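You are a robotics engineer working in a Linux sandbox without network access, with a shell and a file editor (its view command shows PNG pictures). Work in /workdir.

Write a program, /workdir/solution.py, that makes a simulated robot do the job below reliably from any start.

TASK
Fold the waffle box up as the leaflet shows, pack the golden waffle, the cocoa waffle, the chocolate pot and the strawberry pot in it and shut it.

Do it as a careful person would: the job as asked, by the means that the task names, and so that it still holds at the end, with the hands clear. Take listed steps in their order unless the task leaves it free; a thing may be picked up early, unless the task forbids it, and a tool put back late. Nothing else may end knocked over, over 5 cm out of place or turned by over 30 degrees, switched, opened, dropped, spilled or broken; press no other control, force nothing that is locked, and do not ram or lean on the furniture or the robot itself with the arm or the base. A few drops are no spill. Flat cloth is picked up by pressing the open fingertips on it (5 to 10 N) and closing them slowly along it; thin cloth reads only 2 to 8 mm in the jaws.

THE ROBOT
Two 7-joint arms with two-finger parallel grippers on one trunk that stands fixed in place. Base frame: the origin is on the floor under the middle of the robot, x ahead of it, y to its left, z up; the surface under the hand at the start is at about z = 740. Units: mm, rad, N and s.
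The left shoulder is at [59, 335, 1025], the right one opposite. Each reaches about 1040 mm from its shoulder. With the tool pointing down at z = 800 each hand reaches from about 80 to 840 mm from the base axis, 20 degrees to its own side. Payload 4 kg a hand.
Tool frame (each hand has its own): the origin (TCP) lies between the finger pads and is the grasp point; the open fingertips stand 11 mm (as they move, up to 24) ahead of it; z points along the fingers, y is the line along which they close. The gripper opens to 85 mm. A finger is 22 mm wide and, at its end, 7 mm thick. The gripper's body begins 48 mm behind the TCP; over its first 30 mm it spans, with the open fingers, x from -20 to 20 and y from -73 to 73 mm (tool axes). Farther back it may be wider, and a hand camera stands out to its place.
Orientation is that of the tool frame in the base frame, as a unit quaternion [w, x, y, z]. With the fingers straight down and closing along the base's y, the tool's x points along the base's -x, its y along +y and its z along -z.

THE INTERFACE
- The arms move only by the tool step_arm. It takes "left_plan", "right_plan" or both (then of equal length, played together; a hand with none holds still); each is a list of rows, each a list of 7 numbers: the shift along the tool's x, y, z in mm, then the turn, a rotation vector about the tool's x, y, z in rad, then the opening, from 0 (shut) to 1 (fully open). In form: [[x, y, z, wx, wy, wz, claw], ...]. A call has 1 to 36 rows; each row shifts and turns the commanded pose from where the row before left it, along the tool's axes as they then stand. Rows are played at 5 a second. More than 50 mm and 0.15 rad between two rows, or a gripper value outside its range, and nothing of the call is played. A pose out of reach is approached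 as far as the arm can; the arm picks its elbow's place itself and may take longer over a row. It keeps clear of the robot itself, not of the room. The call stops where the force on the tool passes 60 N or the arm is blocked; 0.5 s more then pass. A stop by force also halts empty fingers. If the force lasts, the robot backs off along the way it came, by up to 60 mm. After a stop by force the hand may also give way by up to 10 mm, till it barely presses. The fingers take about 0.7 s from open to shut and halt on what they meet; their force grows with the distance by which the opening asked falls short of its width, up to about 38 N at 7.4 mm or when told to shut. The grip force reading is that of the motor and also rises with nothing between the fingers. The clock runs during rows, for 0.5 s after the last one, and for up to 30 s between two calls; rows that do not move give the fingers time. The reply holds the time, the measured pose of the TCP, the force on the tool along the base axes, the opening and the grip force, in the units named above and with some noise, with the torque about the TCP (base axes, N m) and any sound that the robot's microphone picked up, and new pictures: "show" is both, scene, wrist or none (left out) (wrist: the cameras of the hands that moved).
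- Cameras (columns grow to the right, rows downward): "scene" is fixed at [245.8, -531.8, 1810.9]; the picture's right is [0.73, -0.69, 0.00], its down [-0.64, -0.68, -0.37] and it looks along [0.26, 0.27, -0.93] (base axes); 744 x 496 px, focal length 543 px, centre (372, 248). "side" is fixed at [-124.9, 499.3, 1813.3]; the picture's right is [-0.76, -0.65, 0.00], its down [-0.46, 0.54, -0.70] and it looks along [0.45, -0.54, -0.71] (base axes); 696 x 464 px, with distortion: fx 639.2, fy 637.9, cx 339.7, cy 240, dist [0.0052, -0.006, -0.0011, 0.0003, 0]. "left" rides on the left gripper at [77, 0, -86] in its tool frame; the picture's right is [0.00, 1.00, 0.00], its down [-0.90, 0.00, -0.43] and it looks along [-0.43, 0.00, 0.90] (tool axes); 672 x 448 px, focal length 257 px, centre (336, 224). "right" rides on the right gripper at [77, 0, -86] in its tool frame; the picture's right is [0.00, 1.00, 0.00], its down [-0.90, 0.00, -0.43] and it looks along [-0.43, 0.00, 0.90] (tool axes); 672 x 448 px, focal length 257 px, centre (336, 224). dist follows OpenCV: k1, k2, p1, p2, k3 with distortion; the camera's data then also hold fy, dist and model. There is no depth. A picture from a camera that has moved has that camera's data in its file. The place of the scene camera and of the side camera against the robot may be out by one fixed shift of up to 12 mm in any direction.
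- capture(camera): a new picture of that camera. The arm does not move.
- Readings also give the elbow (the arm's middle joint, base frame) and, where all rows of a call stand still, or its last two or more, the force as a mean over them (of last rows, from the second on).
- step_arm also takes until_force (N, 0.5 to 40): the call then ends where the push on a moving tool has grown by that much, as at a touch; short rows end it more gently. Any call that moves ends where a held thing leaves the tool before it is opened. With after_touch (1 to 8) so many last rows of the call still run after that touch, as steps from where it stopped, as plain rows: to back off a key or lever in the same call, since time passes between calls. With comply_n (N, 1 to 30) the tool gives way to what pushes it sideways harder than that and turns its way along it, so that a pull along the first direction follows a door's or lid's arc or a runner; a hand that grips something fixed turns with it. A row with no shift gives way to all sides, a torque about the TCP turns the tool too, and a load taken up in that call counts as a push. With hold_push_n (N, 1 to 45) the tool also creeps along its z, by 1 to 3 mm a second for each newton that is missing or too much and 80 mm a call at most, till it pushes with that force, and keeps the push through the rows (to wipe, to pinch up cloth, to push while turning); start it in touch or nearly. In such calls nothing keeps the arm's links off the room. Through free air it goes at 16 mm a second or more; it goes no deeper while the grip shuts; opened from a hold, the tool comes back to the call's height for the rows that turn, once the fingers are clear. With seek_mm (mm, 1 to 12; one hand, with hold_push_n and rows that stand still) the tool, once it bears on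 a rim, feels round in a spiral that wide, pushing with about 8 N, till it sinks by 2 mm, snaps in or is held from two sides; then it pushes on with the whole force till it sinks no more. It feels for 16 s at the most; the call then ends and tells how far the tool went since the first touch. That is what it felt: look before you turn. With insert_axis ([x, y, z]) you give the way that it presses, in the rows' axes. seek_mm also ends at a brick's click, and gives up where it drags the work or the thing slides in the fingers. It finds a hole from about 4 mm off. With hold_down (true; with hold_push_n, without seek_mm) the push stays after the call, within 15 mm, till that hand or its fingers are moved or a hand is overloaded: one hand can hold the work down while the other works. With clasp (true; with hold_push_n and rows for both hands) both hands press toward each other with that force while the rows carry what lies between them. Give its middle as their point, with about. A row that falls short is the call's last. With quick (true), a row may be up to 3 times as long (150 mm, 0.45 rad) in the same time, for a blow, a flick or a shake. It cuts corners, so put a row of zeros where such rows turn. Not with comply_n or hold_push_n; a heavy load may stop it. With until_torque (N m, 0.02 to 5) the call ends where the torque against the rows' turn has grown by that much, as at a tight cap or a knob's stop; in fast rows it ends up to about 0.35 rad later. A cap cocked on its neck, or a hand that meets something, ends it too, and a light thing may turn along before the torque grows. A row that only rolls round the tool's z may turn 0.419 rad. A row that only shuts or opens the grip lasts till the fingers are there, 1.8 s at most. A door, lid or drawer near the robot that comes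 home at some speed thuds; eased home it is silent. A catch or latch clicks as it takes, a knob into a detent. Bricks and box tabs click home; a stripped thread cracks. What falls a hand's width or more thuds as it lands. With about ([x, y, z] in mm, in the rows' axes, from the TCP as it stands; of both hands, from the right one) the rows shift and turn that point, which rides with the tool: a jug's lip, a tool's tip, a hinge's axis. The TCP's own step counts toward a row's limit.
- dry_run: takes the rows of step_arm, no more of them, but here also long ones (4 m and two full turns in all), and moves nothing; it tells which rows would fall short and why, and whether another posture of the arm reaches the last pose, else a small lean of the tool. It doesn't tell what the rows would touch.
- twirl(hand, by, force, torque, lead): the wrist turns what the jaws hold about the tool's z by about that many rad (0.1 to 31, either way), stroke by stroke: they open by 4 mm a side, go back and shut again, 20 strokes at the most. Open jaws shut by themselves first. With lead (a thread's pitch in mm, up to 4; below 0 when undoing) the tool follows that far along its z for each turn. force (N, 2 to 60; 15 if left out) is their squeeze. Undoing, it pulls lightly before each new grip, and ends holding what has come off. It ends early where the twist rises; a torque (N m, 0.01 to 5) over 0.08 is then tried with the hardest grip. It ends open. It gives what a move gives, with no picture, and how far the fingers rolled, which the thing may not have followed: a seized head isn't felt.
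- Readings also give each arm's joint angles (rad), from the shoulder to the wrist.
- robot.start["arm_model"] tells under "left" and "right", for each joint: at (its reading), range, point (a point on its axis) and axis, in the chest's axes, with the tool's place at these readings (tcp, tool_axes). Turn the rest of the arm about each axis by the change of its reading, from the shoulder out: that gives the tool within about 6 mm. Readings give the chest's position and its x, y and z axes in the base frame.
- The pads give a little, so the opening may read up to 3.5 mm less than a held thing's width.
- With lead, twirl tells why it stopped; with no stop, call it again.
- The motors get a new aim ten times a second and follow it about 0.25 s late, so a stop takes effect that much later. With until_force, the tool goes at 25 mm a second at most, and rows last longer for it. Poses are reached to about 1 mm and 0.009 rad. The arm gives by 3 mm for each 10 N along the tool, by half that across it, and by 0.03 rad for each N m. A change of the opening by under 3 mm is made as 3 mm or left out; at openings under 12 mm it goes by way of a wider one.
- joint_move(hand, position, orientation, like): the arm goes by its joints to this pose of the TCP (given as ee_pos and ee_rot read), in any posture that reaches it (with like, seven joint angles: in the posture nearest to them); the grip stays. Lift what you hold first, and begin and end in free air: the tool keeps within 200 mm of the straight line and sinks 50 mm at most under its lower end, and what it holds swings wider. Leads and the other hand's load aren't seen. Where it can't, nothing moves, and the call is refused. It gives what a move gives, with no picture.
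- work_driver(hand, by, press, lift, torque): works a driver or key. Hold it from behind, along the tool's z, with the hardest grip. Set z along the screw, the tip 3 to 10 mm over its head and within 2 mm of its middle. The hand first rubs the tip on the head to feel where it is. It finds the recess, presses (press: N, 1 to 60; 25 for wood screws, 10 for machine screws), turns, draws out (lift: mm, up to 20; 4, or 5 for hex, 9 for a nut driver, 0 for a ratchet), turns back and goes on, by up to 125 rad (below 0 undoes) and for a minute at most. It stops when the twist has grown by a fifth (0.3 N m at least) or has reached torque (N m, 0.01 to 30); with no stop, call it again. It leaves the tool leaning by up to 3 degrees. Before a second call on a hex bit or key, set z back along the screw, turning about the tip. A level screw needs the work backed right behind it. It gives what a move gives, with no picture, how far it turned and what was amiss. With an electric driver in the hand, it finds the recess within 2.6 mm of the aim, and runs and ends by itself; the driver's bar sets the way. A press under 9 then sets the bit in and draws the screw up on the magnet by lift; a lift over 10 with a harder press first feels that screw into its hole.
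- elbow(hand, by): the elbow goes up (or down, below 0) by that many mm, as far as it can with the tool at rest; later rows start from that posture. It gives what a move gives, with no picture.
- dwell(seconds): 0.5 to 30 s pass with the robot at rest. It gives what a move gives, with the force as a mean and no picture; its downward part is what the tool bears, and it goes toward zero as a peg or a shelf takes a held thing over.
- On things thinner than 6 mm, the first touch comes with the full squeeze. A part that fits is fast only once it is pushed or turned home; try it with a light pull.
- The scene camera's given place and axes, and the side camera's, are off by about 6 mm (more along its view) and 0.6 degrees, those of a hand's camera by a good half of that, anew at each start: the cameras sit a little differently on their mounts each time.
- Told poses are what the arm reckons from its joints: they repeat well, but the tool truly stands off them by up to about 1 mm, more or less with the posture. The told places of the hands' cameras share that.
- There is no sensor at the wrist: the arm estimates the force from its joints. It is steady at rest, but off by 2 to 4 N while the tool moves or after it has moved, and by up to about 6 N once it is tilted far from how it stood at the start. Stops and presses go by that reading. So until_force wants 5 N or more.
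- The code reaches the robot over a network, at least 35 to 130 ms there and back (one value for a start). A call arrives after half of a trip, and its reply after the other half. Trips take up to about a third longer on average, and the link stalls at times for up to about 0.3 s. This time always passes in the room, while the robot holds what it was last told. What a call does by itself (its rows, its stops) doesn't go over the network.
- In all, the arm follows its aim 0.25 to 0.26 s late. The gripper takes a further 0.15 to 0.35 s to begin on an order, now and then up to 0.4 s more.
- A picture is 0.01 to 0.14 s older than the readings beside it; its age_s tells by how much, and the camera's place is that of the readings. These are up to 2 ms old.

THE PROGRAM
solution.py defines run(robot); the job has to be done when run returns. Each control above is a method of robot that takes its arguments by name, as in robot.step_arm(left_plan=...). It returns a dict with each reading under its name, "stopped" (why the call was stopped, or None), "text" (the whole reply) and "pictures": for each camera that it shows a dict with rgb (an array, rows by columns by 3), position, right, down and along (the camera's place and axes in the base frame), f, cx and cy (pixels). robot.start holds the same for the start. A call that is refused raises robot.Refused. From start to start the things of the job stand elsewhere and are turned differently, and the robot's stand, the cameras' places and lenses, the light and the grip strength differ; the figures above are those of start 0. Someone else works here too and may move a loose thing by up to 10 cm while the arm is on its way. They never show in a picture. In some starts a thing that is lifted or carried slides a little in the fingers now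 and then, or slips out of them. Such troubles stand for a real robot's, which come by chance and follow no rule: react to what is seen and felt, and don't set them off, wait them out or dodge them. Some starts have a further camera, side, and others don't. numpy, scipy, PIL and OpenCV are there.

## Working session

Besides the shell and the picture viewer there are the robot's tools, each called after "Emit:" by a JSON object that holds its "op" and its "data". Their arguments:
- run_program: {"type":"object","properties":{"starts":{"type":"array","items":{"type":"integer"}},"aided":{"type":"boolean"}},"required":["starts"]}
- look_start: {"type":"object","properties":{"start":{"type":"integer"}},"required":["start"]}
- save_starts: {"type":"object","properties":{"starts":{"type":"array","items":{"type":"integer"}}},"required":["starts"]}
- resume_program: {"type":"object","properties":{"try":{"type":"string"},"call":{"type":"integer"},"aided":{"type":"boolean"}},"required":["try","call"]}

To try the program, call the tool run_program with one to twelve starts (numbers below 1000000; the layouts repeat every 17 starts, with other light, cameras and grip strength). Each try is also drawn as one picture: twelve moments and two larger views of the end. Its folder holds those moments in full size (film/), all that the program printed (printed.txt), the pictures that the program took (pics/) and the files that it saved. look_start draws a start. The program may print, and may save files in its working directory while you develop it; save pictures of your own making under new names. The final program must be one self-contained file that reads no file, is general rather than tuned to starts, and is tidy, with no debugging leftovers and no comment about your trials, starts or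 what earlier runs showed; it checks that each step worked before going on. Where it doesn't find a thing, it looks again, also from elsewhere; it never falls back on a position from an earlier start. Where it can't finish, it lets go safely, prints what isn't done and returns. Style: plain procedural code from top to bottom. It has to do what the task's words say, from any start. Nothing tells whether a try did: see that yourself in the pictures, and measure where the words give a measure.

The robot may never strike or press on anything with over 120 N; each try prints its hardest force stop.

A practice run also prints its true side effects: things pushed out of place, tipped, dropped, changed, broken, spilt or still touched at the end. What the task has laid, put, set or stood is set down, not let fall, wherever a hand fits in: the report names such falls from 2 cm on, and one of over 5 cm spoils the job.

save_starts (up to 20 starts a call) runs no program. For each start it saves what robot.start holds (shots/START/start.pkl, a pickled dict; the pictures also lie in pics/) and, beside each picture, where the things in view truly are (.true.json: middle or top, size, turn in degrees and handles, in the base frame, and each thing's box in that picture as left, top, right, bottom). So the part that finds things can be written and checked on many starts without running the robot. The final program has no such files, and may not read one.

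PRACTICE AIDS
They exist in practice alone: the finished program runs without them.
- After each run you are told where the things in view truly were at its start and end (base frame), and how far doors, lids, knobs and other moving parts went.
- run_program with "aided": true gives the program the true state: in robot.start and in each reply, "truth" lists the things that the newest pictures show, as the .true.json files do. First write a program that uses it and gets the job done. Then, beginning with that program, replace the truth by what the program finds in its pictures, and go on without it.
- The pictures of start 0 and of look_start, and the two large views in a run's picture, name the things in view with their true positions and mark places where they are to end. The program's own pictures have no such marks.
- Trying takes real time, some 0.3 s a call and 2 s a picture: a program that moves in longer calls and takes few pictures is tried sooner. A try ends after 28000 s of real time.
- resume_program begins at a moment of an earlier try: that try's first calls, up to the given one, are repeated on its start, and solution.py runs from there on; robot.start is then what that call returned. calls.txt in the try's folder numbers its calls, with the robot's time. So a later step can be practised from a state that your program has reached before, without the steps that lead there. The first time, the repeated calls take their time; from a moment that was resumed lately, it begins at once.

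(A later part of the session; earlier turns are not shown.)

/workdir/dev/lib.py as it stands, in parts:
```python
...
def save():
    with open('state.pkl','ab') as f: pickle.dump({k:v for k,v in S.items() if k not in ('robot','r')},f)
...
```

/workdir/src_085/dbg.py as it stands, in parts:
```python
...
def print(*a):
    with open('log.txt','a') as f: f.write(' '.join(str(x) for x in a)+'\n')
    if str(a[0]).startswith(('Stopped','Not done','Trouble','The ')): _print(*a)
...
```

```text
start 176: the program ran to its end; ended at 591 s after 255 calls; force stops 0; side effects: none; picture: runs/085_start176/film.png
truly, at the start (base frame, mm): waffle box middle [413.0, -226.0, 741.0], turned 160.0 degrees; golden waffle middle [513.0, 168.0, 754.0], turned -77.0 degrees; waffle box inside top [412.0, -227.0, 742.0], turned 160.0 degrees; cocoa waffle middle [426.0, 156.0, 754.0], turned -86.0 degrees; chocolate pot middle [336.0, 186.0, 755.0], turned -82.0 degrees; strawberry pot middle [348.0, 102.0, 755.0], turned -82.0 degrees; order tray middle [429.0, 156.0, 746.0], turned -82.0 degrees; waffle box left side middle [522.0, -265.0, 741.0], turned to -0.0 degrees (shut 90.0, open 0.0); waffle box left front ear middle [561.0, -153.0, 741.0], turned to -0.0 degrees (shut 90.0, open 0.0); waffle box front wall middle [453.0, -114.0, 741.0], turned to -0.0 degrees (shut 90.0, open 0.0); waffle box wall top middle [463.0, -86.0, 741.0], turned to -0.0 degrees (shut 90.0, open 0.0); waffle box left back ear middle [481.0, -376.0, 741.0], turned to 0.0 degrees (shut 90.0, open 0.0); waffle box inner wall middle [473.0, -59.0, 741.0], turned to 0.0 degrees (shut 90.0, open 0.0); waffle box back wall middle [372.0, -338.0, 741.0], turned to -0.0 degrees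 (shut 90.0, open 0.0); waffle box right side middle [304.0, -187.0, 741.0], turned to -0.0 degrees (shut 90.0, open 0.0); waffle box right front ear middle [345.0, -75.0, 741.0], turned to -0.0 degrees (shut 90.0, open 0.0)
truly, at the end (base frame, mm): waffle box middle [402.0, -184.0, 741.0], turned 180.0 degrees; golden waffle middle [376.0, -225.0, 752.0], turned 0.0 degrees; waffle box inside top [402.0, -185.0, 742.0], turned 180.0 degrees; cocoa waffle middle [376.0, -154.0, 752.0], turned 0.0 degrees; chocolate pot middle [452.0, -220.0, 753.0], turned -36.0 degrees; strawberry pot middle [452.0, -154.0, 753.0], turned -37.0 degrees; order tray middle [429.0, 156.0, 746.0], turned -82.0 degrees; waffle box wall top middle [402.0, -94.0, 795.0], turned to 83.5 degrees (shut 90.0, open 0.0); waffle box front wall middle [402.0, -92.0, 768.0], turned to 89.5 degrees (shut 90.0, open 0.0); waffle box inner wall middle [402.0, -97.0, 769.0], turned to 95.7 degrees (shut 90.0, open 0.0); waffle box right front ear middle [342.0, -94.0, 768.0], turned to 89.6 degrees (shut 90.0, open 0.0); waffle box lid flap middle [402.0, -99.0, 766.0], turned to 88.3 degrees (shut 90.0, open 0.0); waffle box left front ear middle [461.0, -94.0, 768.0], turned to 89.6 degrees (shut 90.0, open 0.0); waffle box back wall middle [401.0, -276.0, 768.0], turned to 90.0 degrees (shut 90.0, open 0.0); waffle box left back ear middle [461.0, -274.0, 768.0], turned to 89.6 degrees (shut 90.0, open 0.0); waffle box right back ear middle [341.0, -274.0, 768.0], turned to 89.6 degrees (shut 90.0, open 0.0)
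truly, parts that move: waffle box left side turns from 90 (shut) to 0 (open) degrees: -0 at the start, -0 to 143.1 on the way, 89.4 at the end; waffle box left front ear turns from 90 (shut) to 0 (open) degrees: -0 at the start, -10.9 to 146.1 on the way, 89.6 at the end; waffle box front wall turns from 90 (shut) to 0 (open) degrees: -0 at the start, -0.1 to 90.5 on the way, 89.5 at the end; waffle box wall top turns from 90 (shut) to 0 (open) degrees: -0 at the start, -0.7 to 87.7 on the way, 83.5 at the end; waffle box left back ear turns from 90 (shut) to 0 (open) degrees: 0 at the start, -10.9 to 149 on the way, 89.6 at the end; waffle box inner wall turns from 90 (shut) to 0 (open) degrees: 0 at the start, 0 to 156.3 on the way, 95.7 at the end; waffle box back wall turns from 90 (shut) to 0 (open) degrees: -0 at the start, -0.2 to 90.4 on the way, 90 at the end; waffle box right side turns from 90 (shut) to 0 (open) degrees: -0 at the start, -0 to 143.8 on the way, 89 at the end

start 177: the program ran to its end; ended at 590 s after 257 calls; force stops 0; side effects: none; picture: runs/085_start177/film.png
truly, at the start (base frame, mm): waffle box middle [487.0, -274.0, 741.0], turned -175.0 degrees; golden waffle middle [613.0, 112.0, 754.0], turned -85.0 degrees; waffle box inside top [487.0, -276.0, 742.0], turned -175.0 degrees; cocoa waffle middle [525.0, 112.0, 754.0], turned -94.0 degrees; chocolate pot middle [440.0, 154.0, 755.0], turned -90.0 degrees; strawberry pot middle [440.0, 70.0, 755.0], turned -90.0 degrees; order tray middle [528.0, 112.0, 746.0], turned -90.0 degrees; waffle box right side middle [372.0, -283.0, 741.0], turned to -0.0 degrees (shut 90.0, open 0.0); waffle box front wall middle [478.0, -155.0, 741.0], turned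 to -0.0 degrees (shut 90.0, open 0.0); waffle box back wall middle [497.0, -393.0, 741.0], turned to -0.0 degrees (shut 90.0, open 0.0); waffle box left side middle [602.0, -265.0, 741.0], turned to -0.0 degrees (shut 90.0, open 0.0); waffle box inner wall middle [473.0, -97.0, 741.0], turned to 0.0 degrees (shut 90.0, open 0.0); waffle box wall top middle [475.0, -126.0, 741.0], turned to -0.0 degrees (shut 90.0, open 0.0); waffle box right front ear middle [363.0, -165.0, 741.0], turned to -0.0 degrees (shut 90.0, open 0.0); waffle box right back ear middle [382.0, -402.0, 741.0], turned to 0.0 degrees (shut 90.0, open 0.0); waffle box left front ear middle [593.0, -147.0, 741.0], turned to -0.0 degrees (shut 90.0, open 0.0)
truly, at the end (base frame, mm): waffle box middle [449.0, -154.0, 741.0], turned -173.0 degrees; golden waffle middle [428.0, -195.0, 752.0], turned 5.0 degrees; waffle box inside top [450.0, -155.0, 742.0], turned -173.0 degrees; cocoa waffle middle [420.0, -127.0, 752.0], turned 7.0 degrees; chocolate pot middle [502.0, -185.0, 753.0], turned -39.0 degrees; strawberry pot middle [495.0, -119.0, 753.0], turned -39.0 degrees; order tray middle [528.0, 112.0, 746.0], turned -90.0 degrees; waffle box wall top middle [439.0, -64.0, 795.0], turned to 83.5 degrees (shut 90.0, open 0.0); waffle box front wall middle [439.0, -62.0, 768.0], turned to 89.5 degrees (shut 90.0, open 0.0); waffle box left front ear middle [498.0, -58.0, 768.0], turned to 89.6 degrees (shut 90.0, open 0.0); waffle box right back ear middle [400.0, -250.0, 768.0], turned to 89.6 degrees (shut 90.0, open 0.0); waffle box inner wall middle [439.0, -67.0, 769.0], turned to 95.7 degrees (shut 90.0, open 0.0); waffle box back wall middle [460.0, -245.0, 768.0], turned to 90.0 degrees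 (shut 90.0, open 0.0); waffle box lid flap middle [440.0, -70.0, 766.0], turned to 88.3 degrees (shut 90.0, open 0.0); waffle box right front ear middle [380.0, -71.0, 768.0], turned to 89.6 degrees (shut 90.0, open 0.0); waffle box left back ear middle [519.0, -236.0, 768.0], turned to 89.6 degrees (shut 90.0, open 0.0)
truly, parts that move: waffle box right side turns from 90 (shut) to 0 (open) degrees: -0 at the start, -0 to 141.7 on the way, 89.4 at the end; waffle box front wall turns from 90 (shut) to 0 (open) degrees: -0 at the start, -0 to 90.5 on the way, 89.5 at the end; waffle box back wall turns from 90 (shut) to 0 (open) degrees: -0 at the start, -0.2 to 90.4 on the way, 90 at the end; waffle box left side turns from 90 (shut) to 0 (open) degrees: -0 at the start, -0 to 142.3 on the way, 89.4 at the end; waffle box inner wall turns from 90 (shut) to 0 (open) degrees: 0 at the start, 0 to 156.2 on the way, 95.7 at the end; waffle box wall top turns from 90 (shut) to 0 (open) degrees: -0 at the start, -0.5 to 87.4 on the way, 83.5 at the end; waffle box right front ear turns from 90 (shut) to 0 (open) degrees: -0 at the start, -8 to 147 on the way, 89.6 at the end; waffle box right back ear turns from 90 (shut) to 0 (open) degrees: 0 at the start, -8 to 148.4 on the way, 89.6 at the end

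start 178: the program ran to its end; ended at 588 s after 258 calls; force stops 0; side effects: none; picture: runs/085_start178/film.png
truly, at the start (base frame, mm): waffle box middle [544.0, -211.0, 741.0], turned 164.0 degrees; golden waffle middle [627.0, 180.0, 754.0], turned -77.0 degrees; waffle box inside top [543.0, -213.0, 742.0], turned 164.0 degrees; cocoa waffle middle [540.0, 168.0, 754.0], turned -86.0 degrees; chocolate pot middle [450.0, 198.0, 755.0], turned -82.0 degrees; strawberry pot middle [461.0, 115.0, 755.0], turned -82.0 degrees; waffle box right side middle [433.0, -180.0, 741.0], turned to -0.0 degrees (shut 90.0, open 0.0); order tray middle [543.0, 169.0, 746.0], turned -82.0 degrees; waffle box back wall middle [512.0, -326.0, 741.0], turned to -0.0 degrees (shut 90.0, open 0.0); waffle box right back ear middle [401.0, -294.0, 741.0], turned to 0.0 degrees (shut 90.0, open 0.0); waffle box front wall middle [576.0, -97.0, 741.0], turned to -0.0 degrees (shut 90.0, open 0.0); waffle box left side middle [655.0, -243.0, 741.0], turned to -0.0 degrees (shut 90.0, open 0.0); waffle box right front ear middle [465.0, -66.0, 741.0], turned to -0.0 degrees (shut 90.0, open 0.0); waffle box left back ear middle [623.0, -357.0, 741.0], turned to 0.0 degrees (shut 90.0, open 0.0); waffle box wall top middle [584.0, -68.0, 741.0], turned to -0.0 degrees (shut 90.0, open 0.0); waffle box lid middle [480.0, -437.0, 741.0], turned to 0.0 degrees (shut 90.0, open 0.0)
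truly, at the end (base frame, mm): waffle box middle [464.0, -141.0, 741.0], turned -179.0 degrees; golden waffle middle [439.0, -180.0, 752.0], turned 0.0 degrees; waffle box inside top [464.0, -142.0, 742.0], turned -179.0 degrees; cocoa waffle middle [437.0, -112.0, 752.0], turned 1.0 degrees; chocolate pot middle [515.0, -175.0, 753.0], turned -34.0 degrees; strawberry pot middle [514.0, -110.0, 753.0], turned -37.0 degrees; order tray middle [543.0, 169.0, 746.0], turned -82.0 degrees; waffle box wall top middle [463.0, -51.0, 795.0], turned to 84.0 degrees (shut 90.0, open 0.0); waffle box front wall middle [463.0, -49.0, 768.0], turned to 89.5 degrees (shut 90.0, open 0.0); waffle box inner wall middle [463.0, -54.0, 769.0], turned to 95.2 degrees (shut 90.0, open 0.0); waffle box right front ear middle [403.0, -52.0, 768.0], turned to 89.6 degrees (shut 90.0, open 0.0); waffle box back wall middle [465.0, -233.0, 768.0], turned to 90.0 degrees (shut 90.0, open 0.0); waffle box right back ear middle [405.0, -232.0, 768.0], turned to 89.6 degrees (shut 90.0, open 0.0); waffle box lid flap middle [463.0, -56.0, 766.0], turned to 88.3 degrees (shut 90.0, open 0.0); waffle box left front ear middle [522.0, -51.0, 768.0], turned to 89.6 degrees (shut 90.0, open 0.0); waffle box left back ear middle [525.0, -230.0, 768.0], turned to 89.6 degrees (shut 90.0, open 0.0)
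truly, parts that move: waffle box right side turns from 90 (shut) to 0 (open) degrees: -0 at the start, -0 to 143.6 on the way, 89.4 at the end; waffle box back wall turns from 90 (shut) to 0 (open) degrees: -0 at the start, -0.2 to 90.4 on the way, 90 at the end; waffle box right back ear turns from 90 (shut) to 0 (open) degrees: 0 at the start, -11.8 to 146.1 on the way, 89.6 at the end; waffle box front wall turns from 90 (shut) to 0 (open) degrees: -0 at the start, -0.1 to 90.5 on the way, 89.5 at the end; waffle box left side turns from 90 (shut) to 0 (open) degrees: -0 at the start, -0 to 141.8 on the way, 89 at the end; waffle box right front ear turns from 90 (shut) to 0 (open) degrees: -0 at the start, -11.9 to 146.3 on the way, 89.6 at the end; waffle box left back ear turns from 90 (shut) to 0 (open) degrees: 0 at the start, -8.2 to 148.2 on the way, 89.6 at the end; waffle box wall top turns from 90 (shut) to 0 (open) degrees: -0 at the start, -0.8 to 87.8 on the way, 84 at the end

start 179: the program ran to its end; ended at 569 s after 256 calls; force stops 0; side effects: none; picture: runs/085_start179/film.png
truly, at the start (base frame, mm): waffle box middle [365.0, -75.0, 741.0], turned -178.0 degrees; golden waffle middle [532.0, 245.0, 754.0], turned -87.0 degrees; waffle box inside top [365.0, -76.0, 742.0], turned -178.0 degrees; cocoa waffle middle [444.0, 249.0, 754.0], turned -96.0 degrees; chocolate pot middle [361.0, 294.0, 755.0], turned -92.0 degrees; strawberry pot middle [358.0, 210.0, 755.0], turned -92.0 degrees; waffle box front wall middle [361.0, 44.0, 741.0], turned to -0.0 degrees (shut 90.0, open 0.0); waffle box wall top middle [360.0, 74.0, 741.0], turned to -0.0 degrees (shut 90.0, open 0.0); waffle box inner wall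 middle [359.0, 103.0, 741.0], turned to 0.0 degrees (shut 90.0, open 0.0); waffle box left front ear middle [476.0, 48.0, 741.0], turned to -0.0 degrees (shut 90.0, open 0.0); waffle box left side middle [480.0, -71.0, 741.0], turned to -0.0 degrees (shut 90.0, open 0.0); waffle box right front ear middle [246.0, 40.0, 741.0], turned to -0.0 degrees (shut 90.0, open 0.0); waffle box right side middle [249.0, -79.0, 741.0], turned to -0.0 degrees (shut 90.0, open 0.0); waffle box back wall middle [369.0, -194.0, 741.0], turned to -0.0 degrees (shut 90.0, open 0.0); order tray middle [447.0, 249.0, 746.0], turned -92.0 degrees; waffle box left back ear middle [484.0, -189.0, 741.0], turned to 0.0 degrees (shut 90.0, open 0.0)
truly, at the end (base frame, mm): waffle box middle [416.0, -96.0, 741.0], turned -175.0 degrees; golden waffle middle [392.0, -137.0, 752.0], turned 5.0 degrees; waffle box inside top [416.0, -97.0, 742.0], turned -175.0 degrees; cocoa waffle middle [385.0, -69.0, 752.0], turned 5.0 degrees; chocolate pot middle [467.0, -126.0, 753.0], turned -41.0 degrees; strawberry pot middle [462.0, -62.0, 753.0], turned -42.0 degrees; order tray middle [447.0, 249.0, 746.0], turned -92.0 degrees; waffle box wall top middle [407.0, -6.0, 795.0], turned to 86.4 degrees (shut 90.0, open 0.0); waffle box front wall middle [407.0, -4.0, 768.0], turned to 89.5 degrees (shut 90.0, open 0.0); waffle box left front ear middle [466.0, -1.0, 768.0], turned to 89.6 degrees (shut 90.0, open 0.0); waffle box inner wall middle [408.0, -9.0, 769.0], turned to 92.8 degrees (shut 90.0, open 0.0); waffle box lid flap middle [408.0, -12.0, 766.0], turned to 88.3 degrees (shut 90.0, open 0.0); waffle box back wall middle [424.0, -188.0, 768.0], turned to 90.0 degrees (shut 90.0,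 open 0.0); waffle box right back ear middle [364.0, -191.0, 768.0], turned to 89.6 degrees (shut 90.0, open 0.0); waffle box right front ear middle [348.0, -12.0, 768.0], turned to 89.6 degrees (shut 90.0, open 0.0); waffle box left back ear middle [484.0, -180.0, 768.0], turned to 89.6 degrees (shut 90.0, open 0.0)
truly, parts that move: waffle box front wall turns from 90 (shut) to 0 (open) degrees: -0 at the start, -0.1 to 90.4 on the way, 89.5 at the end; waffle box wall top turns from 90 (shut) to 0 (open) degrees: -0 at the start, -0.7 to 88 on the way, 86.4 at the end; waffle box inner wall turns from 90 (shut) to 0 (open) degrees: 0 at the start, 0 to 156.4 on the way, 92.8 at the end; waffle box left front ear turns from 90 (shut) to 0 (open) degrees: -0 at the start, -11.4 to 146.4 on the way, 89.6 at the end; waffle box left side turns from 90 (shut) to 0 (open) degrees: -0 at the start, -0 to 143.4 on the way, 89.4 at the end; waffle box right front ear turns from 90 (shut) to 0 (open) degrees: -0 at the start, -11.3 to 150 on the way, 89.6 at the end; waffle box right side turns from 90 (shut) to 0 (open) degrees: -0 at the start, -0 to 143.3 on the way, 89.1 at the end; waffle box back wall turns from 90 (shut) to 0 (open) degrees: -0 at the start, -0.2 to 90.4 on the way, 90 at the end

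start 180: the program ran to its end; ended at 594 s after 258 calls; force stops 0; side effects: none; picture: runs/085_start180/film.png
truly, at the start (base frame, mm): waffle box middle [480.0, -144.0, 741.0], turned 156.0 degrees; golden waffle middle [580.0, 197.0, 754.0], turned -96.0 degrees; waffle box inside top [480.0, -145.0, 742.0], turned 156.0 degrees; cocoa waffle middle [493.0, 213.0, 754.0], turned -105.0 degrees; chocolate pot middle [418.0, 270.0, 755.0], turned -101.0 degrees; strawberry pot middle [402.0, 188.0, 755.0], turned -101.0 degrees; waffle box front wall middle [529.0, -35.0, 741.0], turned to -0.0 degrees (shut 90.0, open 0.0); order tray middle [496.0, 213.0, 746.0], turned -101.0 degrees; waffle box wall top middle [541.0, -8.0, 741.0], turned to -0.0 degrees (shut 90.0, open 0.0); waffle box left front ear middle [634.0, -82.0, 741.0], turned to -0.0 degrees (shut 90.0, open 0.0); waffle box left side middle [586.0, -191.0, 741.0], turned to -0.0 degrees (shut 90.0, open 0.0); waffle box inner wall middle [552.0, 18.0, 741.0], turned to -0.0 degrees (shut 90.0, open 0.0); waffle box right front ear middle [423.0, 12.0, 741.0], turned to -0.0 degrees (shut 90.0, open 0.0); waffle box right side middle [375.0, -97.0, 741.0], turned to -0.0 degrees (shut 90.0, open 0.0); waffle box back wall middle [432.0, -253.0, 741.0], turned to -0.0 degrees (shut 90.0, open 0.0); waffle box left back ear middle [537.0, -299.0, 741.0], turned to 0.0 degrees (shut 90.0, open 0.0)
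truly, at the end (base frame, mm): waffle box middle [450.0, -128.0, 741.0], turned -179.0 degrees; golden waffle middle [423.0, -167.0, 752.0], turned 0.0 degrees; waffle box inside top [450.0, -129.0, 742.0], turned -179.0 degrees; cocoa waffle middle [422.0, -98.0, 752.0], turned 0.0 degrees; chocolate pot middle [500.0, -162.0, 753.0], turned -55.0 degrees; strawberry pot middle [500.0, -97.0, 753.0], turned -55.0 degrees; order tray middle [496.0, 213.0, 746.0], turned -101.0 degrees; waffle box wall top middle [450.0, -37.0, 795.0], turned to 84.6 degrees (shut 90.0, open 0.0); waffle box front wall middle [450.0, -35.0, 768.0], turned to 89.5 degrees (shut 90.0, open 0.0); waffle box inner wall middle [450.0, -40.0, 769.0], turned to 94.6 degrees (shut 90.0, open 0.0); waffle box back wall middle [451.0, -220.0, 768.0], turned to 90.0 degrees (shut 90.0, open 0.0); waffle box right front ear middle [390.0, -38.0, 768.0], turned to 89.6 degrees (shut 90.0, open 0.0); waffle box lid flap middle [450.0, -43.0, 766.0], turned to 88.3 degrees (shut 90.0, open 0.0); waffle box left front ear middle [509.0, -37.0, 768.0], turned to 89.6 degrees (shut 90.0, open 0.0); waffle box right back ear middle [391.0, -218.0, 768.0], turned to 89.6 degrees (shut 90.0, open 0.0); waffle box left back ear middle [511.0, -217.0, 768.0], turned to 89.6 degrees (shut 90.0, open 0.0)
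truly, parts that move: waffle box front wall turns from 90 (shut) to 0 (open) degrees: -0 at the start, -0.1 to 90.5 on the way, 89.5 at the end; waffle box wall top turns from 90 (shut) to 0 (open) degrees: -0 at the start, -0 to 88 on the way, 84.6 at the end; waffle box left front ear turns from 90 (shut) to 0 (open) degrees: -0 at the start, -9.3 to 145.1 on the way, 89.6 at the end; waffle box left side turns from 90 (shut) to 0 (open) degrees: -0 at the start, -0 to 142.3 on the way, 89.4 at the end; waffle box inner wall turns from 90 (shut) to 0 (open) degrees: -0 at the start, -0 to 156.3 on the way, 94.6 at the end; waffle box right front ear turns from 90 (shut) to 0 (open) degrees: -0 at the start, -11.2 to 148.2 on the way, 89.6 at the end; waffle box right side turns from 90 (shut) to 0 (open) degrees: -0 at the start, -0 to 143.3 on the way, 89.4 at the end; waffle box back wall turns from 90 (shut) to 0 (open) degrees: -0 at the start, -0.2 to 90.4 on the way, 90 at the end

start 181: the program ran to its end; ended at 590 s after 258 calls; force stops 0; side effects: none; picture: runs/085_start181/film.png
truly, at the start (base frame, mm): waffle box middle [539.0, -197.0, 741.0], turned 171.0 degrees; golden waffle middle [620.0, 149.0, 754.0], turned -98.0 degrees; waffle box inside top [539.0, -199.0, 742.0], turned 171.0 degrees; cocoa waffle middle [534.0, 169.0, 754.0], turned -107.0 degrees; chocolate pot middle [461.0, 230.0, 755.0], turned -103.0 degrees; strawberry pot middle [442.0, 148.0, 755.0], turned -103.0 degrees; waffle box back wall middle [521.0, -315.0, 741.0], turned to -0.0 degrees (shut 90.0, open 0.0); waffle box left back ear middle [635.0, -333.0, 741.0], turned to 0.0 degrees (shut 90.0, open 0.0); waffle box left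 side middle [654.0, -216.0, 741.0], turned to -0.0 degrees (shut 90.0, open 0.0); order tray middle [537.0, 169.0, 746.0], turned -103.0 degrees; waffle box right back ear middle [407.0, -297.0, 741.0], turned to 0.0 degrees (shut 90.0, open 0.0); waffle box lid middle [503.0, -429.0, 741.0], turned to 0.0 degrees (shut 90.0, open 0.0); waffle box right side middle [425.0, -179.0, 741.0], turned to -0.0 degrees (shut 90.0, open 0.0); waffle box left lid wing middle [608.0, -450.0, 741.0], turned to 0.0 degrees (shut 90.0, open 0.0); waffle box leaflet middle [801.0, -406.0, 873.0], turned -104.0 degrees; waffle box front wall middle [558.0, -80.0, 741.0], turned to -0.0 degrees (shut 90.0, open 0.0)
truly, at the end (base frame, mm): waffle box middle [475.0, -132.0, 741.0], turned -179.0 degrees; golden waffle middle [447.0, -173.0, 752.0], turned 1.0 degrees; waffle box inside top [475.0, -134.0, 742.0], turned -179.0 degrees; cocoa waffle middle [447.0, -104.0, 752.0], turned 0.0 degrees; chocolate pot middle [523.0, -168.0, 753.0], turned -58.0 degrees; strawberry pot middle [522.0, -103.0, 753.0], turned -58.0 degrees; order tray middle [537.0, 169.0, 746.0], turned -103.0 degrees; waffle box wall top middle [474.0, -42.0, 795.0], turned to 85.6 degrees (shut 90.0, open 0.0); waffle box front wall middle [474.0, -40.0, 768.0], turned to 89.5 degrees (shut 90.0, open 0.0); waffle box right front ear middle [414.0, -43.0, 768.0], turned to 89.6 degrees (shut 90.0, open 0.0); waffle box back wall middle [476.0, -224.0, 768.0], turned to 90.0 degrees (shut 90.0, open 0.0); waffle box right back ear middle [416.0, -223.0, 768.0], turned to 89.6 degrees (shut 90.0, open 0.0); waffle box inner wall middle [474.0, -45.0, 769.0], turned to 93.6 degrees (shut 90.0, open 0.0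); waffle box lid flap middle [474.0, -48.0, 766.0], turned to 88.3 degrees (shut 90.0, open 0.0); waffle box left front ear middle [533.0, -42.0, 768.0], turned to 89.6 degrees (shut 90.0, open 0.0); waffle box left back ear middle [536.0, -222.0, 768.0], turned to 89.6 degrees (shut 90.0, open 0.0)
truly, parts that move: waffle box back wall turns from 90 (shut) to 0 (open) degrees: -0 at the start, -0.2 to 90.4 on the way, 90 at the end; waffle box left back ear turns from 90 (shut) to 0 (open) degrees: 0 at the start, -8.3 to 149.6 on the way, 89.6 at the end; waffle box left side turns from 90 (shut) to 0 (open) degrees: -0 at the start, -0 to 141.9 on the way, 89.1 at the end; waffle box right back ear turns from 90 (shut) to 0 (open) degrees: 0 at the start, -10.7 to 146.9 on the way, 89.6 at the end; waffle box lid turns from 90 (shut) to 0 (open) degrees: 0 at the start, -0.4 to 92 on the way, 92 at the end; waffle box right side turns from 90 (shut) to 0 (open) degrees: -0 at the start, -0 to 143 on the way, 89.4 at the end; waffle box left lid wing turns from 90 (shut) to 0 (open) degrees: 0 at the start, 0 to 160 on the way, 94.2 at the end; waffle box front wall turns from 90 (shut) to 0 (open) degrees: -0 at the start, -0.1 to 90.6 on the way, 89.5 at the end

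start 182: the program ran to its end; ended at 596 s after 257 calls; force stops 0; side effects: none; picture: runs/085_start182/film.png
truly, at the start (base frame, mm): waffle box middle [427.0, -95.0, 741.0], turned 173.0 degrees; golden waffle middle [527.0, 274.0, 754.0], turned -84.0 degrees; waffle box inside top [427.0, -96.0, 742.0], turned 173.0 degrees; cocoa waffle middle [439.0, 272.0, 754.0], turned -93.0 degrees; chocolate pot middle [353.0, 312.0, 755.0], turned -89.0 degrees; strawberry pot middle [356.0, 228.0, 755.0], turned -89.0 degrees; waffle box right front ear middle [328.0, 38.0, 741.0], turned to -0.0 degrees (shut 90.0, open 0.0); waffle box front wall middle [442.0, 23.0, 741.0], turned to -0.0 degrees (shut 90.0, open 0.0); waffle box right side middle [312.0, -80.0, 741.0], turned to -0.0 degrees (shut 90.0, open 0.0); waffle box wall top middle [446.0, 52.0, 741.0], turned to -0.0 degrees (shut 90.0, open 0.0); waffle box inner wall middle [450.0, 81.0, 741.0], turned to -0.0 degrees (shut 90.0, open 0.0); waffle box left front ear middle [557.0, 8.0, 741.0], turned to -0.0 degrees (shut 90.0, open 0.0); waffle box left side middle [542.0, -110.0, 741.0], turned to -0.0 degrees (shut 90.0, open 0.0); waffle box right back ear middle [298.0, -198.0, 741.0], turned to 0.0 degrees (shut 90.0, open 0.0); waffle box back wall middle [412.0, -213.0, 741.0], turned to -0.0 degrees (shut 90.0, open 0.0); wooden board middle [715.0, 780.0, 748.0], turned -90.0 degrees
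truly, at the end (base frame, mm): waffle box middle [426.0, -92.0, 741.0], turned -177.0 degrees; golden waffle middle [402.0, -133.0, 752.0], turned 2.0 degrees; waffle box inside top [427.0, -93.0, 742.0], turned -177.0 degrees; cocoa waffle middle [399.0, -64.0, 752.0], turned 3.0 degrees; chocolate pot middle [476.0, -126.0, 753.0], turned -41.0 degrees; strawberry pot middle [475.0, -60.0, 753.0], turned -41.0 degrees; order tray middle [442.0, 272.0, 746.0], turned -89.0 degrees; waffle box wall top middle [422.0, -2.0, 795.0], turned to 84.5 degrees (shut 90.0, open 0.0); waffle box front wall middle [422.0, 1.0, 768.0], turned to 89.5 degrees (shut 90.0, open 0.0); waffle box inner wall middle [423.0, -5.0, 769.0], turned to 94.7 degrees (shut 90.0, open 0.0); waffle box left front ear middle [482.0, 1.0, 768.0], turned to 89.6 degrees (shut 90.0, open 0.0); waffle box leaflet middle [714.0, -386.0, 873.0], turned -104.0 degrees; waffle box lid flap middle [423.0, -7.0, 766.0], turned to 88.3 degrees (shut 90.0, open 0.0); waffle box right front ear middle [363.0, -5.0, 768.0], turned to 89.6 degrees (shut 90.0, open 0.0); waffle box back wall middle [431.0, -184.0, 768.0], turned to 90.0 degrees (shut 90.0, open 0.0); waffle box right back ear middle [371.0, -184.0, 768.0], turned to 89.6 degrees (shut 90.0, open 0.0)
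truly, parts that move: waffle box right front ear turns from 90 (shut) to 0 (open) degrees: -0 at the start, -11.5 to 146.9 on the way, 89.6 at the end; waffle box front wall turns from 90 (shut) to 0 (open) degrees: -0 at the start, -0.1 to 90.5 on the way, 89.5 at the end; waffle box right side turns from 90 (shut) to 0 (open) degrees: -0 at the start, -0 to 143.4 on the way, 89.4 at the end; waffle box wall top turns from 90 (shut) to 0 (open) degrees: -0 at the start, -0.8 to 88.7 on the way, 84.5 at the end; waffle box inner wall turns from 90 (shut) to 0 (open) degrees: -0 at the start, -0 to 156.4 on the way, 94.7 at the end; waffle box left front ear turns from 90 (shut) to 0 (open) degrees: -0 at the start, -9.1 to 146.5 on the way, 89.6 at the end; waffle box left side turns from 90 (shut) to 0 (open) degrees: -0 at the start, -0 to 142.2 on the way, 89 at the end; waffle box right back ear turns from 90 (shut) to 0 (open) degrees: 0 at the start, -11.4 to 147.9 on the way, 89.6 at the end

start 183: the program ran to its end; ended at 597 s after 258 calls; force stops 0; side effects: none; picture: runs/085_start183/film.png
truly, at the start (base frame, mm): waffle box middle [535.0, -164.0, 741.0], turned 173.0 degrees; golden waffle middle [627.0, 160.0, 754.0], turned -86.0 degrees; waffle box inside top [535.0, -166.0, 742.0], turned 173.0 degrees; cocoa waffle middle [539.0, 161.0, 754.0], turned -95.0 degrees; chocolate pot middle [455.0, 205.0, 755.0], turned -91.0 degrees; strawberry pot middle [453.0, 121.0, 755.0], turned -91.0 degrees; order tray middle [542.0, 161.0, 746.0], turned -91.0 degrees; waffle box right side middle [420.0, -150.0, 741.0], turned to -0.0 degrees (shut 90.0, open 0.0); waffle box right front ear middle [436.0, -32.0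, 741.0], turned to -0.0 degrees (shut 90.0, open 0.0); waffle box right back ear middle [406.0, -267.0, 741.0], turned to 0.0 degrees (shut 90.0, open 0.0); waffle box front wall middle [550.0, -46.0, 741.0], turned to -0.0 degrees (shut 90.0, open 0.0); waffle box inner wall middle [557.0, 12.0, 741.0], turned to -0.0 degrees (shut 90.0, open 0.0); waffle box wall top middle [554.0, -17.0, 741.0], turned to -0.0 degrees (shut 90.0, open 0.0); waffle box back wall middle [520.0, -283.0, 741.0], turned to -0.0 degrees (shut 90.0, open 0.0); waffle box left side middle [650.0, -179.0, 741.0], turned to -0.0 degrees (shut 90.0, open 0.0); waffle box left front ear middle [664.0, -61.0, 741.0], turned to -0.0 degrees (shut 90.0, open 0.0)
truly, at the end (base frame, mm): waffle box middle [473.0, -130.0, 741.0], turned -179.0 degrees; golden waffle middle [446.0, -170.0, 752.0], turned 0.0 degrees; waffle box inside top [473.0, -131.0, 742.0], turned -179.0 degrees; cocoa waffle middle [446.0, -102.0, 752.0], turned 1.0 degrees; chocolate pot middle [522.0, -165.0, 753.0], turned -45.0 degrees; strawberry pot middle [521.0, -101.0, 753.0], turned -45.0 degrees; order tray middle [542.0, 161.0, 746.0], turned -91.0 degrees; waffle box wall top middle [472.0, -40.0, 795.0], turned to 86.0 degrees (shut 90.0, open 0.0); waffle box front wall middle [472.0, -38.0, 768.0], turned to 89.5 degrees (shut 90.0, open 0.0); waffle box right front ear middle [412.0, -41.0, 768.0], turned to 89.6 degrees (shut 90.0, open 0.0); waffle box back wall middle [474.0, -222.0, 768.0], turned to 90.0 degrees (shut 90.0, open 0.0); waffle box inner wall middle [472.0, -43.0, 769.0], turned to 93.2 degrees (shut 90.0, open 0.0); waffle box right back ear middle [414.0, -221.0, 768.0], turned to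 89.6 degrees (shut 90.0, open 0.0); waffle box lid flap middle [472.0, -45.0, 766.0], turned to 88.3 degrees (shut 90.0, open 0.0); waffle box left front ear middle [531.0, -39.0, 768.0], turned to 89.6 degrees (shut 90.0, open 0.0); waffle box left back ear middle [534.0, -219.0, 768.0], turned to 89.6 degrees (shut 90.0, open 0.0)
truly, parts that move: waffle box right side turns from 90 (shut) to 0 (open) degrees: -0 at the start, -0 to 143.2 on the way, 89.4 at the end; waffle box right front ear turns from 90 (shut) to 0 (open) degrees: -0 at the start, -11.1 to 149.2 on the way, 89.6 at the end; waffle box right back ear turns from 90 (shut) to 0 (open) degrees: 0 at the start, -11 to 149.3 on the way, 89.6 at the end; waffle box front wall turns from 90 (shut) to 0 (open) degrees: -0 at the start, -0.1 to 90.5 on the way, 89.5 at the end; waffle box inner wall turns from 90 (shut) to 0 (open) degrees: -0 at the start, -0 to 156.3 on the way, 93.2 at the end; waffle box wall top turns from 90 (shut) to 0 (open) degrees: -0 at the start, -0.5 to 87.4 on the way, 86 at the end; waffle box back wall turns from 90 (shut) to 0 (open) degrees: -0 at the start, -0.2 to 90.4 on the way, 90 at the end; waffle box left side turns from 90 (shut) to 0 (open) degrees: -0 at the start, -0 to 142.5 on the way, 89.3 at the end

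start 184: the program ran to its end; ended at 586 s after 256 calls; force stops 0; side effects: none; picture: runs/085_start184/film.png
truly, at the start (base frame, mm): waffle box middle [454.0, -208.0, 741.0], turned 156.0 degrees; golden waffle middle [578.0, 113.0, 754.0], turned -90.0 degrees; waffle box inside top [453.0, -209.0, 742.0], turned 156.0 degrees; cocoa waffle middle [491.0, 121.0, 754.0], turned -99.0 degrees; chocolate pot middle [410.0, 171.0, 755.0], turned -95.0 degrees; strawberry pot middle [402.0, 88.0, 755.0], turned -95.0 degrees; order tray middle [494.0, 121.0, 746.0], turned -95.0 degrees; waffle box right side middle [348.0, -162.0, 741.0], turned to -0.0 degrees (shut 90.0, open 0.0); waffle box front wall middle [502.0, -99.0, 741.0], turned to -0.0 degrees (shut 90.0, open 0.0); waffle box right front ear middle [396.0, -53.0, 741.0], turned to -0.0 degrees (shut 90.0, open 0.0); waffle box wall top middle [514.0, -72.0, 741.0], turned to -0.0 degrees (shut 90.0, open 0.0); waffle box back wall middle [406.0, -317.0, 741.0], turned to -0.0 degrees (shut 90.0, open 0.0); waffle box right back ear middle [301.0, -270.0, 741.0], turned to 0.0 degrees (shut 90.0, open 0.0); waffle box left side middle [560.0, -254.0, 741.0], turned to -0.0 degrees (shut 90.0, open 0.0); waffle box inner wall middle [525.0, -45.0, 741.0], turned to -0.0 degrees (shut 90.0, open 0.0); waffle box left front ear middle [607.0, -145.0, 741.0], turned to -0.0 degrees (shut 90.0, open 0.0)
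truly, at the end (base frame, mm): waffle box middle [429.0, -163.0, 741.0], turned 180.0 degrees; golden waffle middle [404.0, -204.0, 752.0], turned -1.0 degrees; waffle box inside top [429.0, -164.0, 742.0], turned 180.0 degrees; cocoa waffle middle [403.0, -135.0, 752.0], turned 0.0 degrees; chocolate pot middle [479.0, -200.0, 753.0], turned -51.0 degrees; strawberry pot middle [480.0, -134.0, 753.0], turned -51.0 degrees; order tray middle [494.0, 121.0, 746.0], turned -95.0 degrees; waffle box wall top middle [429.0, -73.0, 795.0], turned to 84.2 degrees (shut 90.0, open 0.0); waffle box front wall middle [429.0, -70.0, 768.0], turned to 89.5 degrees (shut 90.0, open 0.0); waffle box inner wall middle [429.0, -76.0, 769.0], turned to 95.0 degrees (shut 90.0, open 0.0); waffle box lid flap middle [429.0, -78.0, 766.0], turned to 88.3 degrees (shut 90.0, open 0.0); waffle box left front ear middle [489.0, -73.0, 768.0], turned to 89.6 degrees (shut 90.0, open 0.0); waffle box back wall middle [429.0, -255.0, 768.0], turned to 90.0 degrees (shut 90.0, open 0.0); waffle box right back ear middle [369.0, -253.0, 768.0], turned to 89.6 degrees (shut 90.0, open 0.0); waffle box left back ear middle [489.0, -253.0, 768.0], turned to 89.6 degrees (shut 90.0, open 0.0); waffle box leaflet middle [769.0, -564.0, 873.0], turned -107.0 degrees
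truly, parts that move: waffle box right side turns from 90 (shut) to 0 (open) degrees: -0 at the start, -0 to 143.8 on the way, 89.4 at the end; waffle box front wall turns from 90 (shut) to 0 (open) degrees: -0 at the start, -0.1 to 90.5 on the way, 89.5 at the end; waffle box right front ear turns from 90 (shut) to 0 (open) degrees: -0 at the start, -12.3 to 148.3 on the way, 89.6 at the end; waffle box wall top turns from 90 (shut) to 0 (open) degrees: -0 at the start, -0 to 87.5 on the way, 84.2 at the end; waffle box back wall turns from 90 (shut) to 0 (open) degrees: -0 at the start, -0.2 to 90.4 on the way, 90 at the end; waffle box right back ear turns from 90 (shut) to 0 (open) degrees: 0 at the start, -12.2 to 149.1 on the way, 89.6 at the end; waffle box left side turns from 90 (shut) to 0 (open) degrees: -0 at the start, -0 to 142.9 on the way, 89.3 at the end; waffle box inner wall turns from 90 (shut) to 0 (open) degrees: -0 at the start, -0 to 156.3 on the way, 95 at the end
```

```bash
cd /workdir && md5sum solution.py final_085.py && for d in runs/085_start*; do echo "== $d"; cat $d/printed.txt; done; ls runs/085_start173 runs/085_start173/film
```

```text
53346089489f98ee14cdd8ed28137f9b  solution.py
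53346089489f98ee14cdd8ed28137f9b  final_085.py
== runs/085_start173
== runs/085_start174
== runs/085_start175
== runs/085_start176
== runs/085_start177
== runs/085_start178
== runs/085_start179
== runs/085_start180
== runs/085_start181
== runs/085_start182
== runs/085_start183
== runs/085_start184
runs/085_start173:
calls.txt
film
film.png
pics
printed.txt
solution.py

runs/085_start173/film:
00_0s.png
01_31s.png
02_54s.png
03_84s.png
04_109s.png
05_139s.png
06_175s.png
07_223s.png
08_281s.png
09_375s.png
10_469s.png
11_561s.png
```

View /workdir/runs/085_start175/film.png

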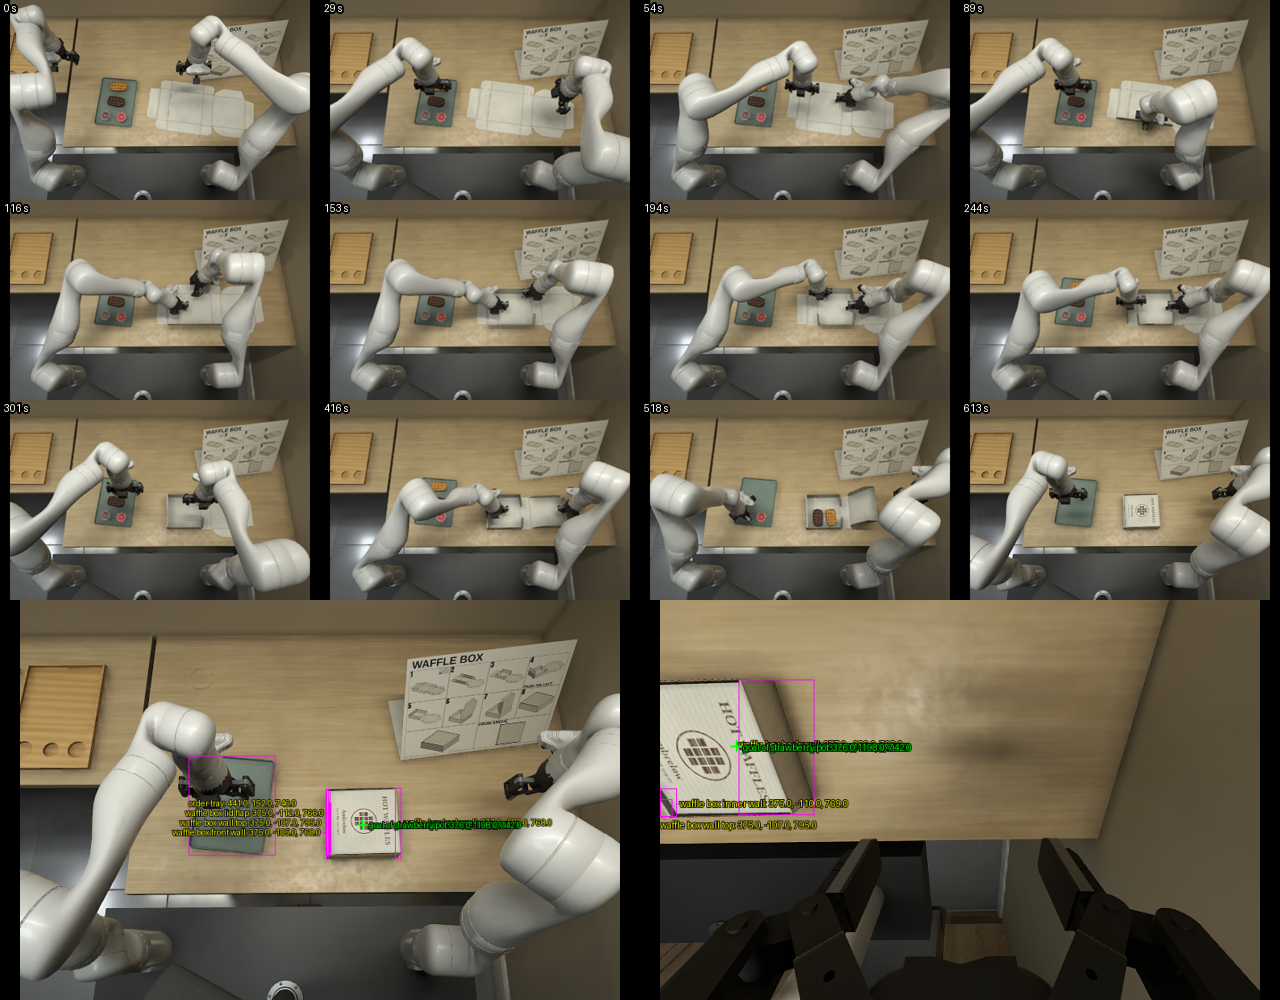

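```bash
cd /workdir && python3 - <<'E'
import glob
from PIL import Image, ImageDraw
ims=[]
for d in sorted(glob.glob('runs/085_start*')):
    f=sorted(glob.glob(d+'/film/*.png'))[-1]
    im=Image.open(f).convert('RGB'); w,h=im.size
    im=im.resize((500,int(500*h/w)))
    ImageDraw.Draw(im).text((5,5),d[-3:],fill=(255,255,0))
    ims.append(im)
w,h=ims[0].size
M=Image.new('RGB',(w*3,h*4))
for i,im in enumerate(ims): M.paste(im,((i%3)*w,(i//3)*h))
M.save('ends_085.png'); print(M.size)
E
head -5 runs/085_start175/calls.txt | cut -c1-300; for d in runs/085_start*; do echo "$d $(wc -l < $d/calls.txt) stops: $(grep -ciE 'left the tool|slip|stopp|thud|refus' $d/calls.txt) pics: $(ls $d/pics/*.png | wc -l)"; done
```

```text
(1500, 1248)
1 7.8 s joint_move
2 16.5 s joint_move
3 18.1 s step_arm
4 18.1 s capture
5 19.7 s step_arm
runs/085_start173 247 stops: 0 pics: 45
runs/085_start174 240 stops: 0 pics: 43
runs/085_start175 267 stops: 0 pics: 49
runs/085_start176 255 stops: 0 pics: 47
runs/085_start177 257 stops: 0 pics: 47
runs/085_start178 258 stops: 0 pics: 47
runs/085_start179 256 stops: 0 pics: 46
runs/085_start180 258 stops: 0 pics: 48
runs/085_start181 258 stops: 0 pics: 47
runs/085_start182 257 stops: 0 pics: 47
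runs/085_start183 258 stops: 0 pics: 47
runs/085_start184 256 stops: 0 pics: 47
```

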